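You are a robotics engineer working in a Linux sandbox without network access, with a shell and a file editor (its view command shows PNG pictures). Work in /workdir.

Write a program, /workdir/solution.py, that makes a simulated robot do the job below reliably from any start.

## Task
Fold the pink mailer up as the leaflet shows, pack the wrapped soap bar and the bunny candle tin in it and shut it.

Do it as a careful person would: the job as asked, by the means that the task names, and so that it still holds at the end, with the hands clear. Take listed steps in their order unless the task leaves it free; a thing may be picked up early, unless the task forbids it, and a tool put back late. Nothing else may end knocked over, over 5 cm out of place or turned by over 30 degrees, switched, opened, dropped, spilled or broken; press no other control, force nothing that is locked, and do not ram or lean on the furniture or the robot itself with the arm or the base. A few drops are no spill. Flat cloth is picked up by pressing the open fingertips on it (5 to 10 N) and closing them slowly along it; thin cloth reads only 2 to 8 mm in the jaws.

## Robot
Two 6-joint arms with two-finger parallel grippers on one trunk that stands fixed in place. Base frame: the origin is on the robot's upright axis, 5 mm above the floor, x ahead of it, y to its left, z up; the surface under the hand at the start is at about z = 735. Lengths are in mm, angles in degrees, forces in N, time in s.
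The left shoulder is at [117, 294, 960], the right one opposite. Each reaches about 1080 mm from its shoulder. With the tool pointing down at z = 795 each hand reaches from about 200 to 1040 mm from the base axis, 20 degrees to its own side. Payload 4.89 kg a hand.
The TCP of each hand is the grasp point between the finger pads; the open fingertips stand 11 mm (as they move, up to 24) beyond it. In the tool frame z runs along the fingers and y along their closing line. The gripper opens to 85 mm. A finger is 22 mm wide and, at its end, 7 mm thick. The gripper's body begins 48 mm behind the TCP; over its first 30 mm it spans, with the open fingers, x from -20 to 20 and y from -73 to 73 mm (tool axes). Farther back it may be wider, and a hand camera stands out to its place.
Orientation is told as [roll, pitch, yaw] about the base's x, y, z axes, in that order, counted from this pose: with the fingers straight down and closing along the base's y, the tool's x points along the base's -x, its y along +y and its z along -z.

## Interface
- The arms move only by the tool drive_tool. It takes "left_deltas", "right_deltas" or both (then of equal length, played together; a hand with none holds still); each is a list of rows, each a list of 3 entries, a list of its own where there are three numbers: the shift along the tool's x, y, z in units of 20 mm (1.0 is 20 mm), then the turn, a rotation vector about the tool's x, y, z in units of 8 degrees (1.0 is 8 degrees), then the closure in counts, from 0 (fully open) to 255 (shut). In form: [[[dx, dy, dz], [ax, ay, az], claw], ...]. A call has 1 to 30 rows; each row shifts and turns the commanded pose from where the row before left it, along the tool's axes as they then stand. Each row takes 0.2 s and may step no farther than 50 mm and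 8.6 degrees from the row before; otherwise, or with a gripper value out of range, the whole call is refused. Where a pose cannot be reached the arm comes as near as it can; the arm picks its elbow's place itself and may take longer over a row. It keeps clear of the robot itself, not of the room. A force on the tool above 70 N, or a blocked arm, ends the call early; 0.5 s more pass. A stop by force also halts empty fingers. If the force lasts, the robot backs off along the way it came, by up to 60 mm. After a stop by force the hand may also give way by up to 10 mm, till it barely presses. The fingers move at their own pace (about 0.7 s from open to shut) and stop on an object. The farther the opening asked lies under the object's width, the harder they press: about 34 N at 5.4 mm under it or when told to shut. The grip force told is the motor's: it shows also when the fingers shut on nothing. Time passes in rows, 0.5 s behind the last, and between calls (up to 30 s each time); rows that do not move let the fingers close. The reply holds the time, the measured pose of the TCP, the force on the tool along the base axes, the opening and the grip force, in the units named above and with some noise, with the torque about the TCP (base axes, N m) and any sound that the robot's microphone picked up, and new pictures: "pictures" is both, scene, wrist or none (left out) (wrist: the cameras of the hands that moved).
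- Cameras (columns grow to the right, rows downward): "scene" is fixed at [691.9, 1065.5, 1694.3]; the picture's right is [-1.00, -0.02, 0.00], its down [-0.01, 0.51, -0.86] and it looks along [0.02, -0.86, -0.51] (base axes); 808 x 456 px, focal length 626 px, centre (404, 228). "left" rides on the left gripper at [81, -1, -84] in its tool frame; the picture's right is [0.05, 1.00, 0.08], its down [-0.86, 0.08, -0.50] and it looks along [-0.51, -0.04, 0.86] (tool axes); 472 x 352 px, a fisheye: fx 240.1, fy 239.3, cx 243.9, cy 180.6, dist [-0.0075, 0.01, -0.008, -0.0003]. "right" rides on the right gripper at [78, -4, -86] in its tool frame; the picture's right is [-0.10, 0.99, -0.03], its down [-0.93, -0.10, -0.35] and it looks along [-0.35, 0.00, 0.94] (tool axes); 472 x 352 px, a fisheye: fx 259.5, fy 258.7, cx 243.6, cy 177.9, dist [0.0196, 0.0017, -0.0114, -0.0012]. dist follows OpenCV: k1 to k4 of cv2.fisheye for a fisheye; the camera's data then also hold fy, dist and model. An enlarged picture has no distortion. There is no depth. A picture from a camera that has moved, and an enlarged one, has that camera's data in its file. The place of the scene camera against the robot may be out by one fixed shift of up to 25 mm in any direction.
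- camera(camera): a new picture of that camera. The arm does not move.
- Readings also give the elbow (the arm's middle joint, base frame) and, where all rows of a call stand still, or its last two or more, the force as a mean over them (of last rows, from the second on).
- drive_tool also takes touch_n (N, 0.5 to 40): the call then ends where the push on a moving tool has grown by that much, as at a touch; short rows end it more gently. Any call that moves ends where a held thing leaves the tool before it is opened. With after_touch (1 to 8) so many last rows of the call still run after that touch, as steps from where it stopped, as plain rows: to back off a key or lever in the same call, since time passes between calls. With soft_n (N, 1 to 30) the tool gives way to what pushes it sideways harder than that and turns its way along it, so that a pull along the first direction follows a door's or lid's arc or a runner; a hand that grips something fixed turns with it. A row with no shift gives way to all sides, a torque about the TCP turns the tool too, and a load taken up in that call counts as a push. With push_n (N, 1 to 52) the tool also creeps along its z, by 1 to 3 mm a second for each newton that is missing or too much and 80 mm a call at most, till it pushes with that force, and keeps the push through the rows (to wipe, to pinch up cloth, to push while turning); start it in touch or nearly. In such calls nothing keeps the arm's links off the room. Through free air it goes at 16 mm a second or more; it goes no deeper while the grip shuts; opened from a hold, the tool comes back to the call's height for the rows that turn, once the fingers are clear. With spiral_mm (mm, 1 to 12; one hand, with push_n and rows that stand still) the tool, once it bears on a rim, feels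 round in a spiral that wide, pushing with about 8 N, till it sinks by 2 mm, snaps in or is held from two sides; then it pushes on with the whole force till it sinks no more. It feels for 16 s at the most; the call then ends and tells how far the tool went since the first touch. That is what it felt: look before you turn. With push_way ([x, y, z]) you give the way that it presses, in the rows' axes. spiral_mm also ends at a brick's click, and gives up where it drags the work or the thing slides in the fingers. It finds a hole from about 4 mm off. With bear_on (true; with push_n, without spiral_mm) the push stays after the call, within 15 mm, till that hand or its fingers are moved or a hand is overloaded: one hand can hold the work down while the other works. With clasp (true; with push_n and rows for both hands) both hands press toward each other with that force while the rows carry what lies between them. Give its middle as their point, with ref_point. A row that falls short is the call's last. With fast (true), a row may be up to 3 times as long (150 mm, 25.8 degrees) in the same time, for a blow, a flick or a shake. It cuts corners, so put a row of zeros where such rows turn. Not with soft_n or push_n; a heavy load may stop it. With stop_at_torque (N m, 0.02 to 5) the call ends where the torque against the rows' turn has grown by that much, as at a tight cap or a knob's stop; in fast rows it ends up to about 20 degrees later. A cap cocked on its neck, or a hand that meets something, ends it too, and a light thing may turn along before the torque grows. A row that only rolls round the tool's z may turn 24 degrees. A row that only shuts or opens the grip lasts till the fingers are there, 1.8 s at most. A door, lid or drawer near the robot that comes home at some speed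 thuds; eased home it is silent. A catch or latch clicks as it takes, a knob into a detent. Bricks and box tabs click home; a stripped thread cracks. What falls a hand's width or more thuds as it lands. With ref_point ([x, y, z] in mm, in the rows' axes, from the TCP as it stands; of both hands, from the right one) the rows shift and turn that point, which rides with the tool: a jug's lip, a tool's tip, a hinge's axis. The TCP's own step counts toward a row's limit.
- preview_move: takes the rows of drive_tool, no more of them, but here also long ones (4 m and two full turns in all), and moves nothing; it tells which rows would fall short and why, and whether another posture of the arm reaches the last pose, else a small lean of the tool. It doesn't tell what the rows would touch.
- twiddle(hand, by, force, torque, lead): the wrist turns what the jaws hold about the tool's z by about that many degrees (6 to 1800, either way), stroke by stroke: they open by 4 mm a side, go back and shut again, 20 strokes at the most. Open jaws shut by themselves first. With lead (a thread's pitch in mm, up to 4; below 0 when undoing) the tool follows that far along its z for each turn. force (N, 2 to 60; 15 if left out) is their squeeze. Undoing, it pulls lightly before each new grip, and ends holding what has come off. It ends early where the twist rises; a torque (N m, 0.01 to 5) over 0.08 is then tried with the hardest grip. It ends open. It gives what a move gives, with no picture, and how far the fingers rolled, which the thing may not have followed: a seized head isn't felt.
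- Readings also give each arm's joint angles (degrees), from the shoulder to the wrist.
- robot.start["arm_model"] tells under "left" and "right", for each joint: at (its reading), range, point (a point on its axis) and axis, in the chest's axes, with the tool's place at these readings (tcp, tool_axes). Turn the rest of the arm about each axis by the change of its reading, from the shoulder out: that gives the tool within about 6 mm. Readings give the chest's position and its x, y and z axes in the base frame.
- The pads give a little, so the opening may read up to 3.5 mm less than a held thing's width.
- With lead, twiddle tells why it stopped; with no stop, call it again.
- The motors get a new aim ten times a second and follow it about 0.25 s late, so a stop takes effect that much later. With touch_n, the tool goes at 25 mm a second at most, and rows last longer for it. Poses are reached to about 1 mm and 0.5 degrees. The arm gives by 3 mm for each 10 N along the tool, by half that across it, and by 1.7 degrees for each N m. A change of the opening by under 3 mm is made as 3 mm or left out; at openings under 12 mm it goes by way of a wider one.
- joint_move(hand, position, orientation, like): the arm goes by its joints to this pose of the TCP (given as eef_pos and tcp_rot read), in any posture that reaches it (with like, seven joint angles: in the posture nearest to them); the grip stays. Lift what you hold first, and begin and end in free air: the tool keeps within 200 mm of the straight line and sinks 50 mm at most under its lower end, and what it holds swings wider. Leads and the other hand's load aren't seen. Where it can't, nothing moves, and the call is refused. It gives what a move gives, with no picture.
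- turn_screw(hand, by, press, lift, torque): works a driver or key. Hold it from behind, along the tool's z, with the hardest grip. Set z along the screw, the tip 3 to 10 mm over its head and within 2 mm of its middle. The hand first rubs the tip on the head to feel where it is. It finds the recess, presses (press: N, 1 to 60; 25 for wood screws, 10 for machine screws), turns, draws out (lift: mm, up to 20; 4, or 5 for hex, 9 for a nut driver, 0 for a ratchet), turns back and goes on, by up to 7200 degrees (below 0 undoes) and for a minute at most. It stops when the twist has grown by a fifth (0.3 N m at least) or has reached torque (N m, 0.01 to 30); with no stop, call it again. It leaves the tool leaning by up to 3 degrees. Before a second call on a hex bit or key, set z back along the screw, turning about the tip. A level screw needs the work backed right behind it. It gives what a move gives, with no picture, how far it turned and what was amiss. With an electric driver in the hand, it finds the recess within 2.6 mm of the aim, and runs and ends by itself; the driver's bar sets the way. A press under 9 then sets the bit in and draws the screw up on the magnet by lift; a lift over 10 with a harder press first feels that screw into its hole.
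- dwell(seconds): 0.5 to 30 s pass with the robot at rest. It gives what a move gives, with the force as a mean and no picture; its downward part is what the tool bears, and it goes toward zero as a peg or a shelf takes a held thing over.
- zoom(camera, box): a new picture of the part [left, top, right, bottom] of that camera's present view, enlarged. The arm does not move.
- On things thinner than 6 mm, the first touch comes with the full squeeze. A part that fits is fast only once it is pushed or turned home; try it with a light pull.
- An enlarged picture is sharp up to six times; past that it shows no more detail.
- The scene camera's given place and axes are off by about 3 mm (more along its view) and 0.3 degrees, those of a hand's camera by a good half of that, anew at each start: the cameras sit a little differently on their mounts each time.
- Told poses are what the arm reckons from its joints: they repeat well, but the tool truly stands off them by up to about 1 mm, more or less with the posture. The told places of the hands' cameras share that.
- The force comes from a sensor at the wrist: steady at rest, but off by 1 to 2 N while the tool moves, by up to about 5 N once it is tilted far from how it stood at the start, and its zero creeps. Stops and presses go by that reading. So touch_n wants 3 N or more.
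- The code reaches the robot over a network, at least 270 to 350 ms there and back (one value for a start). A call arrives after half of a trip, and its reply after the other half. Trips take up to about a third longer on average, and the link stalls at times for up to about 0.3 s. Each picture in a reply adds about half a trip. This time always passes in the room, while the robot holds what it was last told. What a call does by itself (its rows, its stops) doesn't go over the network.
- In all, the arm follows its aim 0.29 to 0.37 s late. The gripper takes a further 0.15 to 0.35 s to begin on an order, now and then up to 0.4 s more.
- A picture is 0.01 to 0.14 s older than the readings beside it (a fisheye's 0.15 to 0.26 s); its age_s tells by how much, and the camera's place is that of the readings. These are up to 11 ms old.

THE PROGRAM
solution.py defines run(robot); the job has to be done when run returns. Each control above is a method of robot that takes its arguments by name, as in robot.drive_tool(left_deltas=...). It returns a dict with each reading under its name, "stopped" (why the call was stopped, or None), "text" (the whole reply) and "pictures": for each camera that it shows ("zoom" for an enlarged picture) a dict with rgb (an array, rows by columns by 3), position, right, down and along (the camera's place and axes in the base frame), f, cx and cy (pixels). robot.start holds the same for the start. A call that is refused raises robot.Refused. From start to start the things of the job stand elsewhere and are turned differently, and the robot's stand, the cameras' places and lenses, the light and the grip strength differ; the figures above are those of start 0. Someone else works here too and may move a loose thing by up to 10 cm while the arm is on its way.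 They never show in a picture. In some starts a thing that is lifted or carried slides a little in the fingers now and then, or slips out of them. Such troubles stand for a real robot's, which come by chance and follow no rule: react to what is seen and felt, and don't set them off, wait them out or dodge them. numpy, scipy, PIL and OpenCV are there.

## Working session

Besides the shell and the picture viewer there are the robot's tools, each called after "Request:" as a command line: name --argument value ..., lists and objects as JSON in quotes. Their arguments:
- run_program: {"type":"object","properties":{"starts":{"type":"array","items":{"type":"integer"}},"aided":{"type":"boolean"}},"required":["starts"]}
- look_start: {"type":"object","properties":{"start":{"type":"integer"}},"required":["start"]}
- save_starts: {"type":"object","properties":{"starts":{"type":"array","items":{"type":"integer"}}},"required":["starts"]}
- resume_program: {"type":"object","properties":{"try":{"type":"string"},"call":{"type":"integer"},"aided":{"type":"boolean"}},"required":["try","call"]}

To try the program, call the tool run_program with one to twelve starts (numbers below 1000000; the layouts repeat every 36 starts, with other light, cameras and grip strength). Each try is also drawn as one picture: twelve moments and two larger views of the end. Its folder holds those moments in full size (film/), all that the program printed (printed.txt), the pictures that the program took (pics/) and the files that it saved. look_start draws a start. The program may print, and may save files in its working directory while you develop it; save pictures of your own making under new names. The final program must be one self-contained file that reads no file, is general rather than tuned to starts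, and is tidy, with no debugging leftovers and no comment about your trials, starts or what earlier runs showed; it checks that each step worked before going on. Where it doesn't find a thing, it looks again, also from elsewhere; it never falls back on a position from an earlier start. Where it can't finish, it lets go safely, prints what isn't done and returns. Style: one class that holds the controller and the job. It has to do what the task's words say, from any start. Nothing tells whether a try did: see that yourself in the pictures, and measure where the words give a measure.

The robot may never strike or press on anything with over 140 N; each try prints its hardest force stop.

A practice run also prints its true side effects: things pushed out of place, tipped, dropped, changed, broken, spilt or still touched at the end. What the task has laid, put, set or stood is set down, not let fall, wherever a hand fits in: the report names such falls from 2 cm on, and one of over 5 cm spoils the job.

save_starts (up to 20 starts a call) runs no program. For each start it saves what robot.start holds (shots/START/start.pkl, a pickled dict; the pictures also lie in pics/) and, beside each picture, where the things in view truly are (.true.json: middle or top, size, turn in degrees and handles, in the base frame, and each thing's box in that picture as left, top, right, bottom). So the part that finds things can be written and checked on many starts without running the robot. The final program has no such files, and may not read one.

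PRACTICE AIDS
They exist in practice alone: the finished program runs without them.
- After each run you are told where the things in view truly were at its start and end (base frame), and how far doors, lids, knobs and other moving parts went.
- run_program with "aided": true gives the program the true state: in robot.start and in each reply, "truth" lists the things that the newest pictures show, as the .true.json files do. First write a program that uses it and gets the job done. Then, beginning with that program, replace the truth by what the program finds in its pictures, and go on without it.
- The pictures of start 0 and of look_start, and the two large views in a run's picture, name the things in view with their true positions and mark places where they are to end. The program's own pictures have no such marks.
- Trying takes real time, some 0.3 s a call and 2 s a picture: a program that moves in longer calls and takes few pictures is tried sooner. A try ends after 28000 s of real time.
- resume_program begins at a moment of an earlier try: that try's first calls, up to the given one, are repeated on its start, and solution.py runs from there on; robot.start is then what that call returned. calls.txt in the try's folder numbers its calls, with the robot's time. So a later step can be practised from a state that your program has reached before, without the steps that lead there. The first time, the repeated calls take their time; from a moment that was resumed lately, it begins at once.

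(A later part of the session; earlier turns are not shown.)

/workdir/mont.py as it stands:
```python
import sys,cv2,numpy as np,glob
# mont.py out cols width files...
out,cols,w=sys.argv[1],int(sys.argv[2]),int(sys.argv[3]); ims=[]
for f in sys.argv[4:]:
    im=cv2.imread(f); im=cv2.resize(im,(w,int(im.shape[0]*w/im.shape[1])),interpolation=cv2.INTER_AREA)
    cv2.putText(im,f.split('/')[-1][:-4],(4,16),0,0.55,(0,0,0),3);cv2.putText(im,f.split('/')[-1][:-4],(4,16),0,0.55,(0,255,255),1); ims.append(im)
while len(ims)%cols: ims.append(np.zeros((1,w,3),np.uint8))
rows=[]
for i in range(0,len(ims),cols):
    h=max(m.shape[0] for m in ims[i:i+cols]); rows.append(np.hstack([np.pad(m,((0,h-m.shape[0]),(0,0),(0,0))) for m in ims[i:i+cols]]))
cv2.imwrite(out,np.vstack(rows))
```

Request:
run_program --starts '[4,5,6]' --aided true

```text
start 4: the program ran to its end; ended at 379 s after 136 calls; force stops 1, the hardest at 77 N; side effects: gift mailer is still touched; gift mailer right side is still touched; gift mailer right roll is still touched; gift mailer right inner is still touched; picture: runs/035_start4/film.png
truly, at the start (base frame, mm): pink mailer middle [591.0, 77.0, 732.0], turned -81.0 degrees; wrapped soap bar middle [876.0, -35.0, 742.0], turned -132.0 degrees; pink mailer inside top [595.0, 78.0, 734.0], turned -81.0 degrees; bunny candle tin middle [723.0, 304.0, 740.0], turned 104.0 degrees; pink mailer left inner wall middle [560.0, 268.0, 732.0], turned to -0.0 degrees (shut 90.0, open 0.0); pink mailer left wall top middle [565.0, 235.0, 732.0], turned to -0.0 degrees (shut 90.0, open 0.0); pink mailer left outer wall middle [571.0, 200.0, 732.0], turned to -0.0 degrees (shut 90.0, open 0.0); pink mailer right inner wall middle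 [622.0, -114.0, 732.0], turned to -0.0 degrees (shut 90.0, open 0.0); pink mailer right wall top middle [616.0, -81.0, 732.0], turned to -0.0 degrees (shut 90.0, open 0.0); pink mailer right front ear middle [528.0, -47.0, 732.0], turned to -0.0 degrees (shut 90.0, open 0.0); pink mailer left back ear middle [653.0, 201.0, 732.0], turned to 0.0 degrees (shut 90.0, open 0.0); pink mailer right outer wall middle [611.0, -46.0, 732.0], turned to -0.0 degrees (shut 90.0, open 0.0); pink mailer left front ear middle [492.0, 175.0, 732.0], turned to -0.0 degrees (shut 90.0, open 0.0); pink mailer left lid wing middle [736.0, 207.0, 732.0], turned to 0.0 degrees (shut 90.0, open 0.0); striped carousel roof middle [556.0, 483.0, 753.0], turned -97.0 degrees; pink mailer right back ear middle [689.0, -21.0, 732.0], turned to 0.0 degrees (shut 90.0, open 0.0)
truly, at the end (base frame, mm): pink mailer middle [517.0, 48.0, 732.0], turned -81.0 degrees; wrapped soap bar middle [876.0, -35.0, 742.0], turned -132.0 degrees; pink mailer inside top [521.0, 48.0, 734.0], turned -81.0 degrees; bunny candle tin middle [723.0, 304.0, 740.0], turned 104.0 degrees; pink mailer right back ear middle [565.0, -36.0, 765.0], turned to 89.5 degrees (shut 90.0, open 0.0); pink mailer right outer wall middle [532.0, -44.0, 764.0], turned to 89.9 degrees (shut 90.0, open 0.0); pink mailer right inner wall middle [531.0, -38.0, 767.0], turned to 110.5 degrees (shut 90.0, open 0.0); pink mailer right wall top middle [531.0, -41.0, 797.0], turned to 69.5 degrees (shut 90.0, open 0.0); pink mailer right front ear middle [500.0, -46.0, 764.0], turned to 89.5 degrees (shut 90.0, open 0.0); pink mailer left back ear middle [535.0, 142.0, 765.0], turned to 88.8 degrees (shut 90.0, open 0.0); pink mailer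 left front ear middle [470.0, 131.0, 764.0], turned to 90.3 degrees (shut 90.0, open 0.0); pink mailer back wall middle [572.0, 57.0, 764.0], turned to 81.3 degrees (shut 90.0, open 0.0); pink mailer front wall middle [463.0, 39.0, 763.0], turned to 84.5 degrees (shut 90.0, open 0.0); pink mailer left outer wall middle [496.0, 171.0, 732.0], turned to 0.1 degrees (shut 90.0, open 0.0); pink mailer right lid wing middle [594.0, -46.0, 844.0], turned to -0.2 degrees (shut 90.0, open 0.0); pink mailer lid middle [577.0, 58.0, 845.0], turned to 8.6 degrees (shut 90.0, open 0.0)
truly, parts that move: pink mailer left inner wall turns from 90 (shut) to 0 (open) degrees: -0 at the start, -0 to 0.8 on the way, 0.6 at the end; pink mailer left wall top turns from 90 (shut) to 0 (open) degrees: -0 at the start, -0.7 to 0.4 on the way, 0.3 at the end; pink mailer left outer wall turns from 90 (shut) to 0 (open) degrees: -0 at the start, -0.3 to 0.8 on the way, 0.1 at the end; pink mailer right inner wall turns from 90 (shut) to 0 (open) degrees: -0 at the start, -0 to 127 on the way, 110.5 at the end; pink mailer right wall top turns from 90 (shut) to 0 (open) degrees: -0 at the start, -0 to 70 on the way, 69.5 at the end; pink mailer right front ear turns from 90 (shut) to 0 (open) degrees: -0 at the start, -54.8 to 172 on the way, 89.5 at the end; pink mailer left back ear turns from 90 (shut) to 0 (open) degrees: 0 at the start, -26 to 155.8 on the way, 88.8 at the end; pink mailer right outer wall turns from 90 (shut) to 0 (open) degrees: -0 at the start, -0.1 to 90.4 on the way, 89.9 at the end

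start 5: the program ran to its end; ended at 237 s after 84 calls; force stops 1, the hardest at 83 N; side effects: gift mailer left side is still touched; picture: runs/035_start5/film.png
truly, at the start (base frame, mm): pink mailer middle [613.0, -254.0, 746.0], turned -18.0 degrees; wrapped soap bar middle [658.0, 157.0, 756.0], turned 62.0 degrees; pink mailer inside top [614.0, -250.0, 748.0], turned -18.0 degrees; bunny candle tin middle [596.0, -501.0, 753.0], turned -140.0 degrees; pink mailer tuck flap middle [688.0, -24.0, 746.0], turned to -0.0 degrees (shut 90.0, open 0.0); pink mailer left lid wing middle [564.0, -65.0, 746.0], turned to 0.0 degrees (shut 90.0, open 0.0); striped carousel roof middle [634.0, 297.0, 768.0], turned -76.0 degrees; pink mailer lid middle [664.0, -98.0, 746.0], turned to -0.0 degrees (shut 90.0, open 0.0); pink mailer left front ear middle [480.0, -297.0, 746.0], turned to -0.0 degrees (shut 90.0, open 0.0); pink mailer left back ear middle [531.0, -142.0, 746.0], turned to 0.0 degrees (shut 90.0, open 0.0); pink mailer front wall middle [587.0, -333.0, 746.0], turned to 0.0 degrees (shut 90.0, open 0.0); pink mailer left wall top middle [461.0, -204.0, 746.0], turned to -0.0 degrees (shut 90.0, open 0.0); pink mailer left outer wall middle [494.0, -215.0, 746.0], turned to -0.0 degrees (shut 90.0, open 0.0); pink mailer left inner wall middle [429.0, -194.0, 746.0], turned to -0.0 degrees (shut 90.0, open 0.0); pink mailer right lid wing middle [764.0, -131.0, 746.0], turned to 0.0 degrees (shut 90.0, open 0.0); pink mailer back wall middle [639.0, -175.0, 746.0], turned to -0.0 degrees (shut 90.0, open 0.0)
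truly, at the end (base frame, mm): pink mailer middle [578.0, -117.0, 750.0], turned -81.0 degrees; wrapped soap bar middle [658.0, 157.0, 756.0], turned 62.0 degrees; pink mailer inside top [582.0, -116.0, 751.0], turned -81.0 degrees; bunny candle tin middle [596.0, -501.0, 753.0], turned -140.0 degrees; pink mailer left wall top middle [552.0, 41.0, 746.0], turned to 1.2 degrees (shut 90.0, open 0.0); pink mailer left outer wall middle [558.0, 6.0, 746.0], turned to 2.0 degrees (shut 90.0, open 0.0); pink mailer right outer wall middle [598.0, -240.0, 751.0], turned to -5.8 degrees (shut 90.0, open 0.0); pink mailer left inner wall middle [547.0, 74.0, 748.0], turned to 0.8 degrees (shut 90.0, open 0.0); pink mailer right back ear middle [647.0, -216.0, 785.0], turned to 28.9 degrees (shut 90.0, open 0.0); pink mailer right wall top middle [603.0, -275.0, 749.0], turned to 1.1 degrees (shut 90.0, open 0.0); pink mailer right lid wing middle [625.0, -213.0, 834.0], turned to -0.1 degrees (shut 90.0, open 0.0); pink mailer right front ear middle [538.0, -236.0, 783.0], turned to -12.7 degrees (shut 90.0, open 0.0); pink mailer left front ear middle [503.0, -15.0, 776.0], turned to -12.6 degrees (shut 90.0, open 0.0); pink mailer right inner wall middle [608.0, -308.0, 747.0], turned to 0.9 degrees (shut 90.0, open 0.0); pink mailer left back ear middle [622.0, 5.0, 773.0], turned to 0.0 degrees (shut 90.0, open 0.0); pink mailer left lid wing middle [592.0, -6.0, 827.0], turned to -1.1 degrees (shut 90.0, open 0.0)
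truly, parts that move: pink mailer tuck flap turns from 90 (shut) to 0 (open) degrees: -0 at the start, -0 to 73.5 on the way, 35.9 at the end; pink mailer left lid wing turns from 90 (shut) to 0 (open) degrees: 0 at the start, -3.3 to 0.2 on the way, -1.1 at the end; pink mailer lid turns from 90 (shut) to 0 (open) degrees: -0 at the start, -0 to 136.3 on the way, 85.8 at the end; pink mailer left front ear turns from 90 (shut) to 0 (open) degrees: -0 at the start, -29.7 to -0 on the way, -12.6 at the end; pink mailer left back ear turns from 90 (shut) to 0 (open) degrees: 0 at the start, -0.7 to 0.3 on the way, 0 at the end; pink mailer front wall turns from 90 (shut) to 0 (open) degrees: 0 at the start, 0 to 149.9 on the way, 88.4 at the end; pink mailer left wall top turns from 90 (shut) to 0 (open) degrees: -0 at the start, -0.6 to 1.3 on the way, 1.2 at the end; pink mailer left outer wall turns from 90 (shut) to 0 (open) degrees: -0 at the start, -0 to 2.5 on the way, 2 at the end

start 6: the program ran to its end; ended at 301 s after 117 calls; force stops 0; side effects: gift mailer flap is still touched; picture: runs/035_start6/film.png
truly, at the start (base frame, mm): pink mailer middle [611.0, -351.0, 736.0], turned -37.0 degrees; wrapped soap bar middle [779.0, 8.0, 745.0], turned 62.0 degrees; pink mailer inside top [613.0, -347.0, 737.0], turned -37.0 degrees; bunny candle tin middle [527.0, -532.0, 744.0], turned -59.0 degrees; pink mailer left lid wing middle [626.0, -156.0, 736.0], turned to 0.0 degrees (shut 90.0, open 0.0); pink mailer left back ear middle [570.0, -218.0, 736.0], turned to 0.0 degrees (shut 90.0, open 0.0); pink mailer left front ear middle [472.0, -348.0, 736.0], turned to -0.0 degrees (shut 90.0, open 0.0); pink mailer tuck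 flap middle [757.0, -157.0, 736.0], turned to -0.0 degrees (shut 90.0, open 0.0); pink mailer left inner wall middle [456.0, -234.0, 736.0], turned to -0.0 degrees (shut 90.0, open 0.0); pink mailer lid middle [710.0, -219.0, 736.0], turned to -0.0 degrees (shut 90.0, open 0.0); pink mailer left wall top middle [484.0, -254.0, 736.0], turned to -0.0 degrees (shut 90.0, open 0.0); pink mailer front wall middle [561.0, -417.0, 736.0], turned to 0.0 degrees (shut 90.0, open 0.0); pink mailer left outer wall middle [511.0, -275.0, 736.0], turned to -0.0 degrees (shut 90.0, open 0.0); striped carousel roof middle [679.0, 293.0, 760.0], turned -154.0 degrees; pink mailer back wall middle [661.0, -284.0, 736.0], turned to -0.0 degrees (shut 90.0, open 0.0); flowered carousel column middle [584.0, 392.0, 793.0], turned -54.0 degrees
truly, at the end (base frame, mm): pink mailer middle [584.0, -195.0, 736.0], turned -109.0 degrees; wrapped soap bar middle [779.0, 8.0, 745.0], turned 62.0 degrees; bunny candle tin middle [527.0, -532.0, 744.0], turned -59.0 degrees; pink mailer left front ear middle [576.0, -101.0, 770.0], turned to 97.9 degrees (shut 90.0, open 0.0); pink mailer tuck flap middle [537.0, -179.0, 805.0], turned to 31.2 degrees (shut 90.0, open 0.0); pink mailer front wall middle [528.0, -176.0, 766.0], turned to 76.1 degrees (shut 90.0, open 0.0); pink mailer left lid wing middle [642.0, -103.0, 806.0], turned to -3.8 degrees (shut 90.0, open 0.0); pink mailer lid middle [608.0, -203.0, 804.0], turned to 99.8 degrees (shut 90.0, open 0.0); pink mailer left outer wall middle [624.0, -76.0, 736.0], turned to 0.0 degrees (shut 90.0, open 0.0); pink mailer left back ear middle [659.0, -112.0, 771.0], turned to 56.5 degrees (shut 90.0, open 0.0); pink mailer left wall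 top middle [635.0, -43.0, 736.0], turned to 0.3 degrees (shut 90.0, open 0.0); pink mailer back wall middle [643.0, -215.0, 765.0], turned to 68.7 degrees (shut 90.0, open 0.0); pink mailer right front ear middle [517.0, -274.0, 770.0], turned to 73.3 degrees (shut 90.0, open 0.0); pink mailer left inner wall middle [646.0, -11.0, 736.0], turned to 0.5 degrees (shut 90.0, open 0.0); pink mailer right lid wing middle [575.0, -302.0, 806.0], turned to -3.4 degrees (shut 90.0, open 0.0); pink mailer right outer wall middle [544.0, -313.0, 736.0], turned to 0.0 degrees (shut 90.0, open 0.0)
truly, parts that move: pink mailer left lid wing turns from 90 (shut) to 0 (open) degrees: 0 at the start, -5 to 0.1 on the way, -3.8 at the end; pink mailer left back ear turns from 90 (shut) to 0 (open) degrees: 0 at the start, -0.4 to 103 on the way, 56.5 at the end; pink mailer left front ear turns from 90 (shut) to 0 (open) degrees: -0 at the start, -53.8 to 172 on the way, 97.9 at the end; pink mailer tuck flap turns from 90 (shut) to 0 (open) degrees: -0 at the start, -0 to 75.2 on the way, 31.2 at the end; pink mailer left inner wall turns from 90 (shut) to 0 (open) degrees: -0 at the start, -0 to 0.6 on the way, 0.5 at the end; pink mailer lid turns from 90 (shut) to 0 (open) degrees: -0 at the start, -0 to 137.1 on the way, 99.8 at the end; pink mailer left wall top turns from 90 (shut) to 0 (open) degrees: -0 at the start, -0.6 to 4.1 on the way, 0.3 at the end; pink mailer front wall turns from 90 (shut) to 0 (open) degrees: 0 at the start, 0 to 155.4 on the way, 76.1 at the end
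```

```bash
cd /workdir && ./L 4 . 200 | sed -n '8,200p' | grep -v 'hold:61[01]'; ./L 5 . 200| sed -n '/== 4/,$p' | grep -v 'hold:61[01]'
```

```text
#13 hold:613 l e[ 0  1 19] F[-3 -9 46] o0  
   look 14 P@[0.  0.  1.5] y0.0 t0
#15 lift_flap:950 r e[-1 -1  4] F[ 2 -2  7] o0  
#16 lift_flap:952 r e[-1 -5  3] F[  1 -15  11] o0  
#17 lift_flap:954 r e[-1 -8  1] F[  1 -19   7] o0 P@[0.3 2.  1.5] y0.0 t0 fw=32 
#18 lift_flap:958 r e[-1 -3  2] F[ 1 -7  3] o0 fw=56 
#19 fold_front_wall:976 r e[-1 -8  8] F[  4 -22  17] o0 fw=148 lfe=-22 rfe=-22 
#21 fold_front_wall:978 r e[0 0 0] F[0 0 0] o85 fw=92 lfe=-29 
   look 22 P@[0.  0.  1.5] y0.0 t0 fw=92 lfe=-29
#23 rise:590 l e[0 0 0] F[ 2 -1 -1] o0 rfe=-29 
== 2 move the mailer to a free spot call 23 t60 cpu5 [593.   77.  730.5 -81. ]
#25 carry:990 r e[0 0 1] F[0 0 0] o85 l e[0 0 0] F[ 0 -1  0] o0  
   look 26 P@[0.  0.  1.5] y0.0 t0 fw=92 lfe=-29 rfe=-29
#27 carry:995 r e[-1  0  1] F[0 0 0] o60  
#28 grip:583 r e[-1  0  1] F[0 0 0] o3 fw=90 
#29 carry:998 r e[0 0 1] F[0 0 0] o3 P@[ 10.5 -93.8   2.5] y-2.0 t0 
#30 grip:583 r e[0 0 1] F[0 0 0] o50  
#31 rise:590 r e[0 0 1] F[0 0 0] o50  
#32 gather:606 r e[ 0 -1  1] F[ 1 -1  1] o85 l e[0 0 0] F[ 0  0 -1] o85  
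   look 34 P@[0.  0.  1.5] y0.0 t0 fw=90 lfe=-29 rfe=-29
== 3 measure the mailer's place call 34 t90 cpu6 [502.   52.  730.5 -83. ]
#35 calibrate:1010 l e[0 0 0] F[0 0 1] o0  
#36 calibrate:1012 r e[-1  0  1] F[1 0 0] o85  
#38 calibrate:1012 r e[ 0 -1  1] F[ 1  0 -1] o85  
#40 calibrate:1012 r e[-1 -1  1] F[ 1 -1  1] o85  
#42 calibrate:1010 r e[ 0 -1  1] F[1 0 0] o0  
#43 calibrate:1012 l e[-1  0  0] F[-1  0  0] o85  
#45 calibrate:1012 l e[-1  0  0] F[-1  0  0] o85  
#47 calibrate:1012 l e[ 0 -1 -1] F[ 1  0 -1] o85  
#49 gather:606 r e[-1 -1  1] F[ 2 -1  1] o85 l e[ 0 -1 -1] F[ 1  0 -1] o85  
   fit#49 n6 q0.95 ft:90 lfe:-29 rfe:-29 | P@[ 0.5 -0.9  1.5] y-0.1 t0 fw=90 lfe=-29 rfe=-29 [ 0.2  0.5  0.9 -0.3 -0.1 -0. ] [-0.7 -1.1  3.  -0.   0.1 -0.1]
== 4 fold the back wall up call 49 t127 cpu7 [502.9  52.6 730.5 -82.9]
#52 hold:613 l e[-1  0 13] F[-2 -7 32] o0  
#53 hold:618 l e[ 0  2 20] F[-2 -5 50] o0  
   look 54 P@[0.  0.  1.5] y0.0 t0 fw=90 lfe=-29 rfe=-29
#55 curl_tuck:1022 r e[ 0 -2  2] F[1 0 1] o0  
#56 lift_flap:950 r e[-1 -1  3] F[ 2 -2  3] o0  
#57 lift_flap:952 r e[0 5 4] F[-3 18  0] o0  
#58 lift_flap:954 r e[0 4 8] F[-1 14  7] o0 tf=41 
#59 lift_flap:958 r e[0 0 2] F[1 3 2] o0 tf=76 
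#60 curl_tuck:1024 r e[-1 -1  1] F[ 2 -1  1] o85  
   look 61 P@[0.  0.  1.5] y0.0 t0 fw=90 lfe=-29 rfe=-29
#62 fold_back_wall:1033 r e[-1 -1  1] F[3 0 1] o0 bw=2 l=2 tf=37 
#63 fold_back_wall:1034 r e[-1 -1  1] F[ 3 -1  1] o0 bw=40 
#64 fold_back_wall:1036 l e[ 0 -1  0] F[ 1  0 -2] o0  
#67 hold:613 l e[-1  0 12] F[ 1 -7 31] o0  
#68 hold:618 l e[-1  2 16] F[ 0 -4 43] o0  
#69 fold_back_wall:1040 r e[0 3 9] F[ 2  3 17] o0 bw=145 lbe=-16 l=7 rbe=-16 
#72 fold_back_wall:1042 r e[-1  0  2] F[ 2 -1  0] o85 bw=88 fw=88 lbe=-11 l=14 rbe=-11 
#73 rise:590 l e[ 0 -1  1] F[ 1  0 -2] o0  
#74 gather:606 r e[0 0 2] F[ 2 -1  1] o85 l e[-1 -1  1] F[ 0  0 -1] o85  
   look 76 P@[0.  0.  1.5] y0.0 t0 lbe=-11 lfe=-29 l=14 rbe=-11 rfe=-29 tf=36
== 5 fold the right ears in call 76 t213 cpu7 [502.   51.  730.5 -84. ]
#79 hold:613 l e[ 0 -1 12] F[ 1 -6 31] o0  
#80 hold:618 l e[ 0  1 16] F[ 0 -2 40] o0  
   look 81 P@[0.  0.  1.5] y0.0 t0 bw=88 fw=88 lbe=-11 lfe=-29 l=14 rfe=-29 tf=36
#82 fold_ears:1057 r e[0 0 2] F[ 2 -1  1] o0  
#83 fold_ears:1058 r e[0 0 2] F[ 2 -1  2] o0  
#85 fold_ears:1061 r e[ 0 -1  2] F[ 2  0 -2] o0 bw=81 rbe=155 
#86 fold_ears:1062 r e[ 0 -1  2] F[ 1  0 -2] o0 rbe=88 
#87 fold_ears:1060 r e[0 0 2] F[ 0  1 -1] o0  
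#89 fold_ears:1061 r e[0 2 3] F[4 4 1] o0 P@[-2.1  8.3  1.5] y3.0 t0 fw=77 rfe=172 
#90 fold_ears:1062 r e[0 0 2] F[2 0 0] o0 rfe=100 
#91 fold_ears:1063 r e[0 0 3] F[1 0 0] o0  
#92 rise:590 l e[ 1 -1  2] F[ 1  0 -2] o0  
#93 gather:606 r e[0 0 2] F[ 2 -1  0] o85 l e[ 1 -1  2] F[ 1  0 -1] o85  
   look 95 P@[0.  0.  1.5] y0.0 t0 lbe=-11 lfe=-29 l=13 rbe=88 rfe=99 tf=36
== 6 fold the left ears in call 95 t262 cpu7 [510.   54.  730.5 -81. ]
#98 hold:613 r e[-1  1 11] F[ 2 -8 25] o0  
#99 hold:618 r e[-1  3 18] F[-2 -4 42] o0  
   look 100 P@[0.  0.  1.5] y0.0 t0 bw=81 fw=77 lbe=-11 l=13 rbe=88 rfe=99 tf=36
#101 fold_ears:1057 l e[ 0 -1  1] F[ 1  0 -2] o0  
#102 fold_ears:1058 l e[ 0 -1  2] F[ 1  1 -3] o0  
#104 fold_ears:1061 l e[0 0 1] F[-2  0  1] o0 lbe=156 
#105 fold_ears:1062 l e[ 0 -1  1] F[-1  0  0] o0 lbe=89 
#106 fold_ears:1060 l e[ 0 -1  1] F[-1 -1  2] o0  
#108 fold_ears:1061 l e[1 0 2] F[0 1 0] o0 fw=85 lfe=160 
#109 fold_ears:1062 l e[0 0 2] F[ 0  0 -1] o0 lfe=92 
#110 fold_ears:1063 l e[ 0 -1  2] F[ 0 -1  0] o0  
#111 rise:590 r e[-1  0  3] F[ 2 -2  0] o0  
#112 gather:606 r e[-1  0  2] F[ 2 -1  0] o85 l e[0 0 2] F[ 1  0 -1] o85  
   look 114 P@[0.  0.  1.5] y0.0 t0 lbe=89 lfe=90 l=13 rbe=88 rfe=99 tf=36
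== 7 roll the right side wall in call 114 t310 cpu7 [510.   54.  730.5 -81. ]
#117 hold:613 l e[ 1 -1 13] F[-4 -3 25] o0 P@[7.9 4.8 1.5] y1.0 t0 bw=71 tf=132 
#118 hold:618 l e[ 2  0 22] F[-2 -5 46] o0  
   look 119 P@[0.  0.  1.5] y0.0 t0 bw=71 fw=84 lbe=89 lfe=90 l=19 rbe=88 rfe=99 tf=132
#120 square_walls:1079 r e[-1  0  3] F[ 2 -2  0] o0  
#121 square_walls:1080 r e[-1  0  3] F[ 1 -1  0] o0 fw=91 l=12 
#122 square_walls:1081 r e[-1  0  3] F[ 1 -1  0] o0 tf=78 
#123 square_walls:1083 r e[-1 -1  3] F[ 1 -2  1] o0 bw=86 fw=84 l=8 tf=62 
#124 square_walls:1084 r e[-1  0  3] F[ 1 -1  1] o0  
#125 roll_side:1097 r e[-1  0  3] F[-1  0  0] o0  
#126 lift_flap:950 r e[-1  1  4] F[ 1 -2  3] o0  
#127 lift_flap:952 r e[4 1 3] F[15 -1  3] o0  
#128 lift_flap:954 r e[4 1 7] F[17 -3 14] o0 riw=45 
#129 lift_flap:958 r e[-1  1  3] F[ 2 -1  0] o0 riw=49 row=6 rwt=13 
#130 roll_side:1099 r e[-1  0  3] F[ 2 -1  2] o0 riw=66 row=74 
#131 roll_side:1101 r e[-1  1  2] F[ 2 -2  2] o0 bw=81 riw=59 row=81 rwt=8 
     ! 132  stopped in row 20 (right hand): the held thing left the tool; the comm
#133 roll_side:1102 r e[0 0 2] F[0 3 0] o20 rbe=90 rfe=90 riw=127 row=90 rwt=38 
#134 roll_side:1105 r e[-1 -8 12] F[ -2 -21  24] o12 riw=107 rwt=70 
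#135 roll_side:1108 r e[-1 -8 13] F[ -1 -22  26] o12  
     ! 136  stopped in row 9 (right hand): the force on the tool passed its limit 
#136 roll_side:1108 r e[0 0 0] F[ 0 -6  4] o9 riw=110 
FAIL 7 RuntimeError('a move was stopped (stopped in row 9 (right hand): the force on the tool passed its limit at 77 N (the readings are from after the stop); the commanded pose is now the measured on
END t379 P@[-0.8  1.2  1.5] y-1.0 t0 bw=81 fw=84 lbe=89 lfe=90 l=9 rbe=90 rfe=90 riw=110 row=90 rwt=70
== 4 fold the back wall up call 49 t128 cpu6 [ 549.2 -136.   744.3  -90. ]
#52 hold:613 l e[ 1  0 13] F[-2 -3 23] o0  
#53 hold:618 l e[ 1  1 24] F[-3 -6 46] o0  
   look 54 P@[0.  0.  1.7] y0.0 t0 fw=88 lfe=-12 rfe=-12
#55 curl_tuck:1022 r e[ 0 -1  1] F[1 0 0] o0  
#56 lift_flap:950 r e[0 0 4] F[-1 -2  7] o0  
#57 lift_flap:952 r e[1 5 3] F[-1 14  2] o0  
#58 lift_flap:954 r e[2 5 4] F[ 1 14  5] o0 P@[ 1.  -2.   1.7] y0.0 t0 tf=36 
#59 lift_flap:958 r e[1 1 2] F[0 5 1] o0 tf=74 
#60 curl_tuck:1024 r e[0 0 0] F[0 0 1] o85  
   look 61 P@[0.  0.  1.7] y0.0 t0 fw=88 lfe=-12 rfe=-12
#62 fold_back_wall:1033 r e[0 0 0] F[3 1 1] o0 bw=2 l=2 tf=36 
#63 fold_back_wall:1034 r e[-1 -1  0] F[1 0 2] o0 P@[0.  2.  1.7] y-2.0 t0 bw=41 
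#64 fold_back_wall:1036 l e[ 0 -1  1] F[ 1  0 -2] o0 P@[-1.   0.   1.7] y-2.0 t0 
#67 hold:613 l e[ 0 -1 12] F[-1 -7 26] o0  
#68 hold:618 l e[ 0  1 18] F[-1 -5 40] o0  
#69 fold_back_wall:1040 r e[1 0 5] F[ 5 -2 16] o0 P@[-6.  30.   1.7] y8.0 t0 bw=47 fw=142 l=136 
#72 fold_back_wall:1042 r e[0 0 0] F[0 0 1] o85 P@[-7.  33.   1.7] y9.0 t0 bw=64 fw=88 l=86 
#73 rise:590 l e[ 0 -2  1] F[ 0  0 -2] o0 P@[-7.  31.   1.7] y9.0 t0 
#74 gather:606 r e[0 0 0] F[0 0 1] o85 l e[ 0 -1  2] F[ 0  0 -1] o85  
   look 76 P@[0.  0.  1.7] y0.0 t0 fw=88 lfe=-13 l=86 rfe=-13 tf=36
== 5 fold the right ears in call 76 t216 cpu6 [ 579.  -131.   744.3  -81. ]
#79 hold:613 l e[ 1 -1 12] F[-2 -4 23] o0  
#80 hold:618 l e[ 1  1 19] F[-2 -3 39] o0  
   look 81 P@[0.  0.  1.7] y0.0 t0 bw=64 fw=88 lfe=-13 l=86 rfe=-13 tf=36
#82 fold_ears:1057 r e[ 0 -1  1] F[0 1 1] o0  
#83 fold_ears:1058 r e[0 0 1] F[0 0 2] o0  
     ! 84  stopped in row 21 (right hand): the force on the tool passed its limit
#84 fold_ears:1061 r e[0 0 0] F[2 0 1] o0 P@[-14.    1.2   6.7] y0.0 t3 low=2 rbe=32 row=-7 
FAIL 5 RuntimeError('a move was stopped (stopped in row 21 (right hand): the force on the tool passed its limit at 83 N (the readings are from after the stop); the commanded pose is now the measured o
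END t236 P@[-14.    1.2   6.7] y0.0 t3 lfe=-13 low=2 rbe=32 rfe=-13 row=-7
```

```bash
cd /workdir && grep -n "def clear" -B14 -A22 model.py | cut -c1-220; ./L 6 . 170| sed -n '/== 4/,/== 5/p' | grep -E 'back_wall|look'; python3 mont.py v/a.png 2 700 runs/035_start4/film/1[01]*; ls runs/035_start5/film
```

```text
40-import functools
41-@functools.lru_cache(None)
42-def hand(w):
43-    t=tipz(w); y=w/2; G={}
44-    two=lambda P:np.vstack([P,P*V(1,-1,1)])
45-    G['pad']=two(prism([(y,t),(y+6.3,t),(y+6.3,t-37.5),(y,t-37.5)],11,2.5))
46-    G['fol']=two(prism([(y+7,t-6),(y+12,t-6),(y+13.5,t-11),(y+30.5,t-49),(y+28,t-57),(y+2,t-49)],[7.5,7.5,7.5,13.5,13.5,13.5]))
47-    c=V(np.interp(w,[0,42,85],[56,59,62]),np.interp(w,[0,42,85],[-65,-76,-87]))
48-    G['link']=two(np.vstack([prism([(y+31,t-50),c+V(6,2),c+V(3,-6),(35,-90)],12,4),prism([(y+2,t-60),(y+13,t-60),(19,-80),(7,-80)],19,4)]))
49-    cyl=np.array([(40*cd(a),40*sd(a),z) for a in range(0,360,8) for z in range(-240,-99,5)])
50-    G['body']=np.vstack([prism([(-22,-48),(22,-48),(42,-82),(38,-100),(-38,-100),(-42,-82)],15,4),cyl])
51-    G['box']=prism([(-55,-122),(-55,-83),(-30,-83),(-30,-122)],20,4)[:,[1,0,2]]
52-    G['cam']=prism([(63,-93),(86,-82),(98,-107),(75,-118),(38,-128),(38,-117)],15,4)[:,[1,0,2]]
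53-    return G
54:def clear(p,R,w,A,lim=6):
55-    """p,R in box frame; lists (part,panel,dist) nearer than lim"""
56-    out=[]; F=frames(A)
57-    for g,P in hand(int(round(w))).items():
58-        P=P@R.T+p
59-        if P[:,2].min()<lim and g!='pad': out.append((g,'table',round(P[:,2].min(),1)))
60-        for n,(Q,t) in F.items():
61-            L=(P-t)@Q; L=L[np.abs(L[:,2])<lim+1.4]
62-            if len(L):
63-                d=pdist(L,PAN[n][3]).min()
64-                if d<lim: out.append((g,n,round(d,1)))
65-    return ' '.join(f'{g}/{n}:{d}' for g,n,d in out)
66-def handgap(a,b):
67-    from scipy.spatial import cKDTree
68-    P=[np.vstack(list(hand(int(w)).values()))[::3]@R.T+p for p,R,w in (a,b)]
69-    return cKDTree(P[0]).query(P[1])[0].min()
   look 55 P@[0.  0.  2.3] y0.0 t0 fw=90 lfe=-26 rfe=-26
   look 62 P@[0.  0.  2.3] y0.0 t0 fw=90 lfe=-26 rfe=-26
#63 fold_back_wall:1033 r e[0 0 0] F[1 0 0] o0 tf=36 
#64 fold_back_wall:1034 r e[0 0 0] F[ 0 -1  0] o0 P@[-0.1  1.   2.3] y-3.0 t0 bw=40 
#65 fold_back_wall:1036 l e[ 1  0 -1] F[0 0 1] o0  
#70 fold_back_wall:1040 r e[1 1 4] F[ 6 -2 13] o0 P@[-5.8 30.5  2.3] y7.0 t0 bw=50 fw=146 llw=-3 l=137 tf=30 
#73 fold_back_wall:1042 r e[0 1 0] F[0 0 0] o85 P@[-6.  32.5  2.3] y8.0 t0 bw=62 fw=92 llw=-1 l=86 tf=36 
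   look 77 P@[0.  0.  2.3] y0.0 t0 fw=92 lfe=-26 l=86 rfe=-26 tf=36
00_0s.png
01_23s.png
02_35s.png
03_58s.png
04_71s.png
05_90s.png
06_109s.png
07_132s.png
08_149s.png
09_181s.png
10_208s.png
11_237s.png
```

```bash
cd /workdir && python3 vw.py 035_4:75 035_4:113 035_4:119 035_5:61
```

```text
(no output)
```

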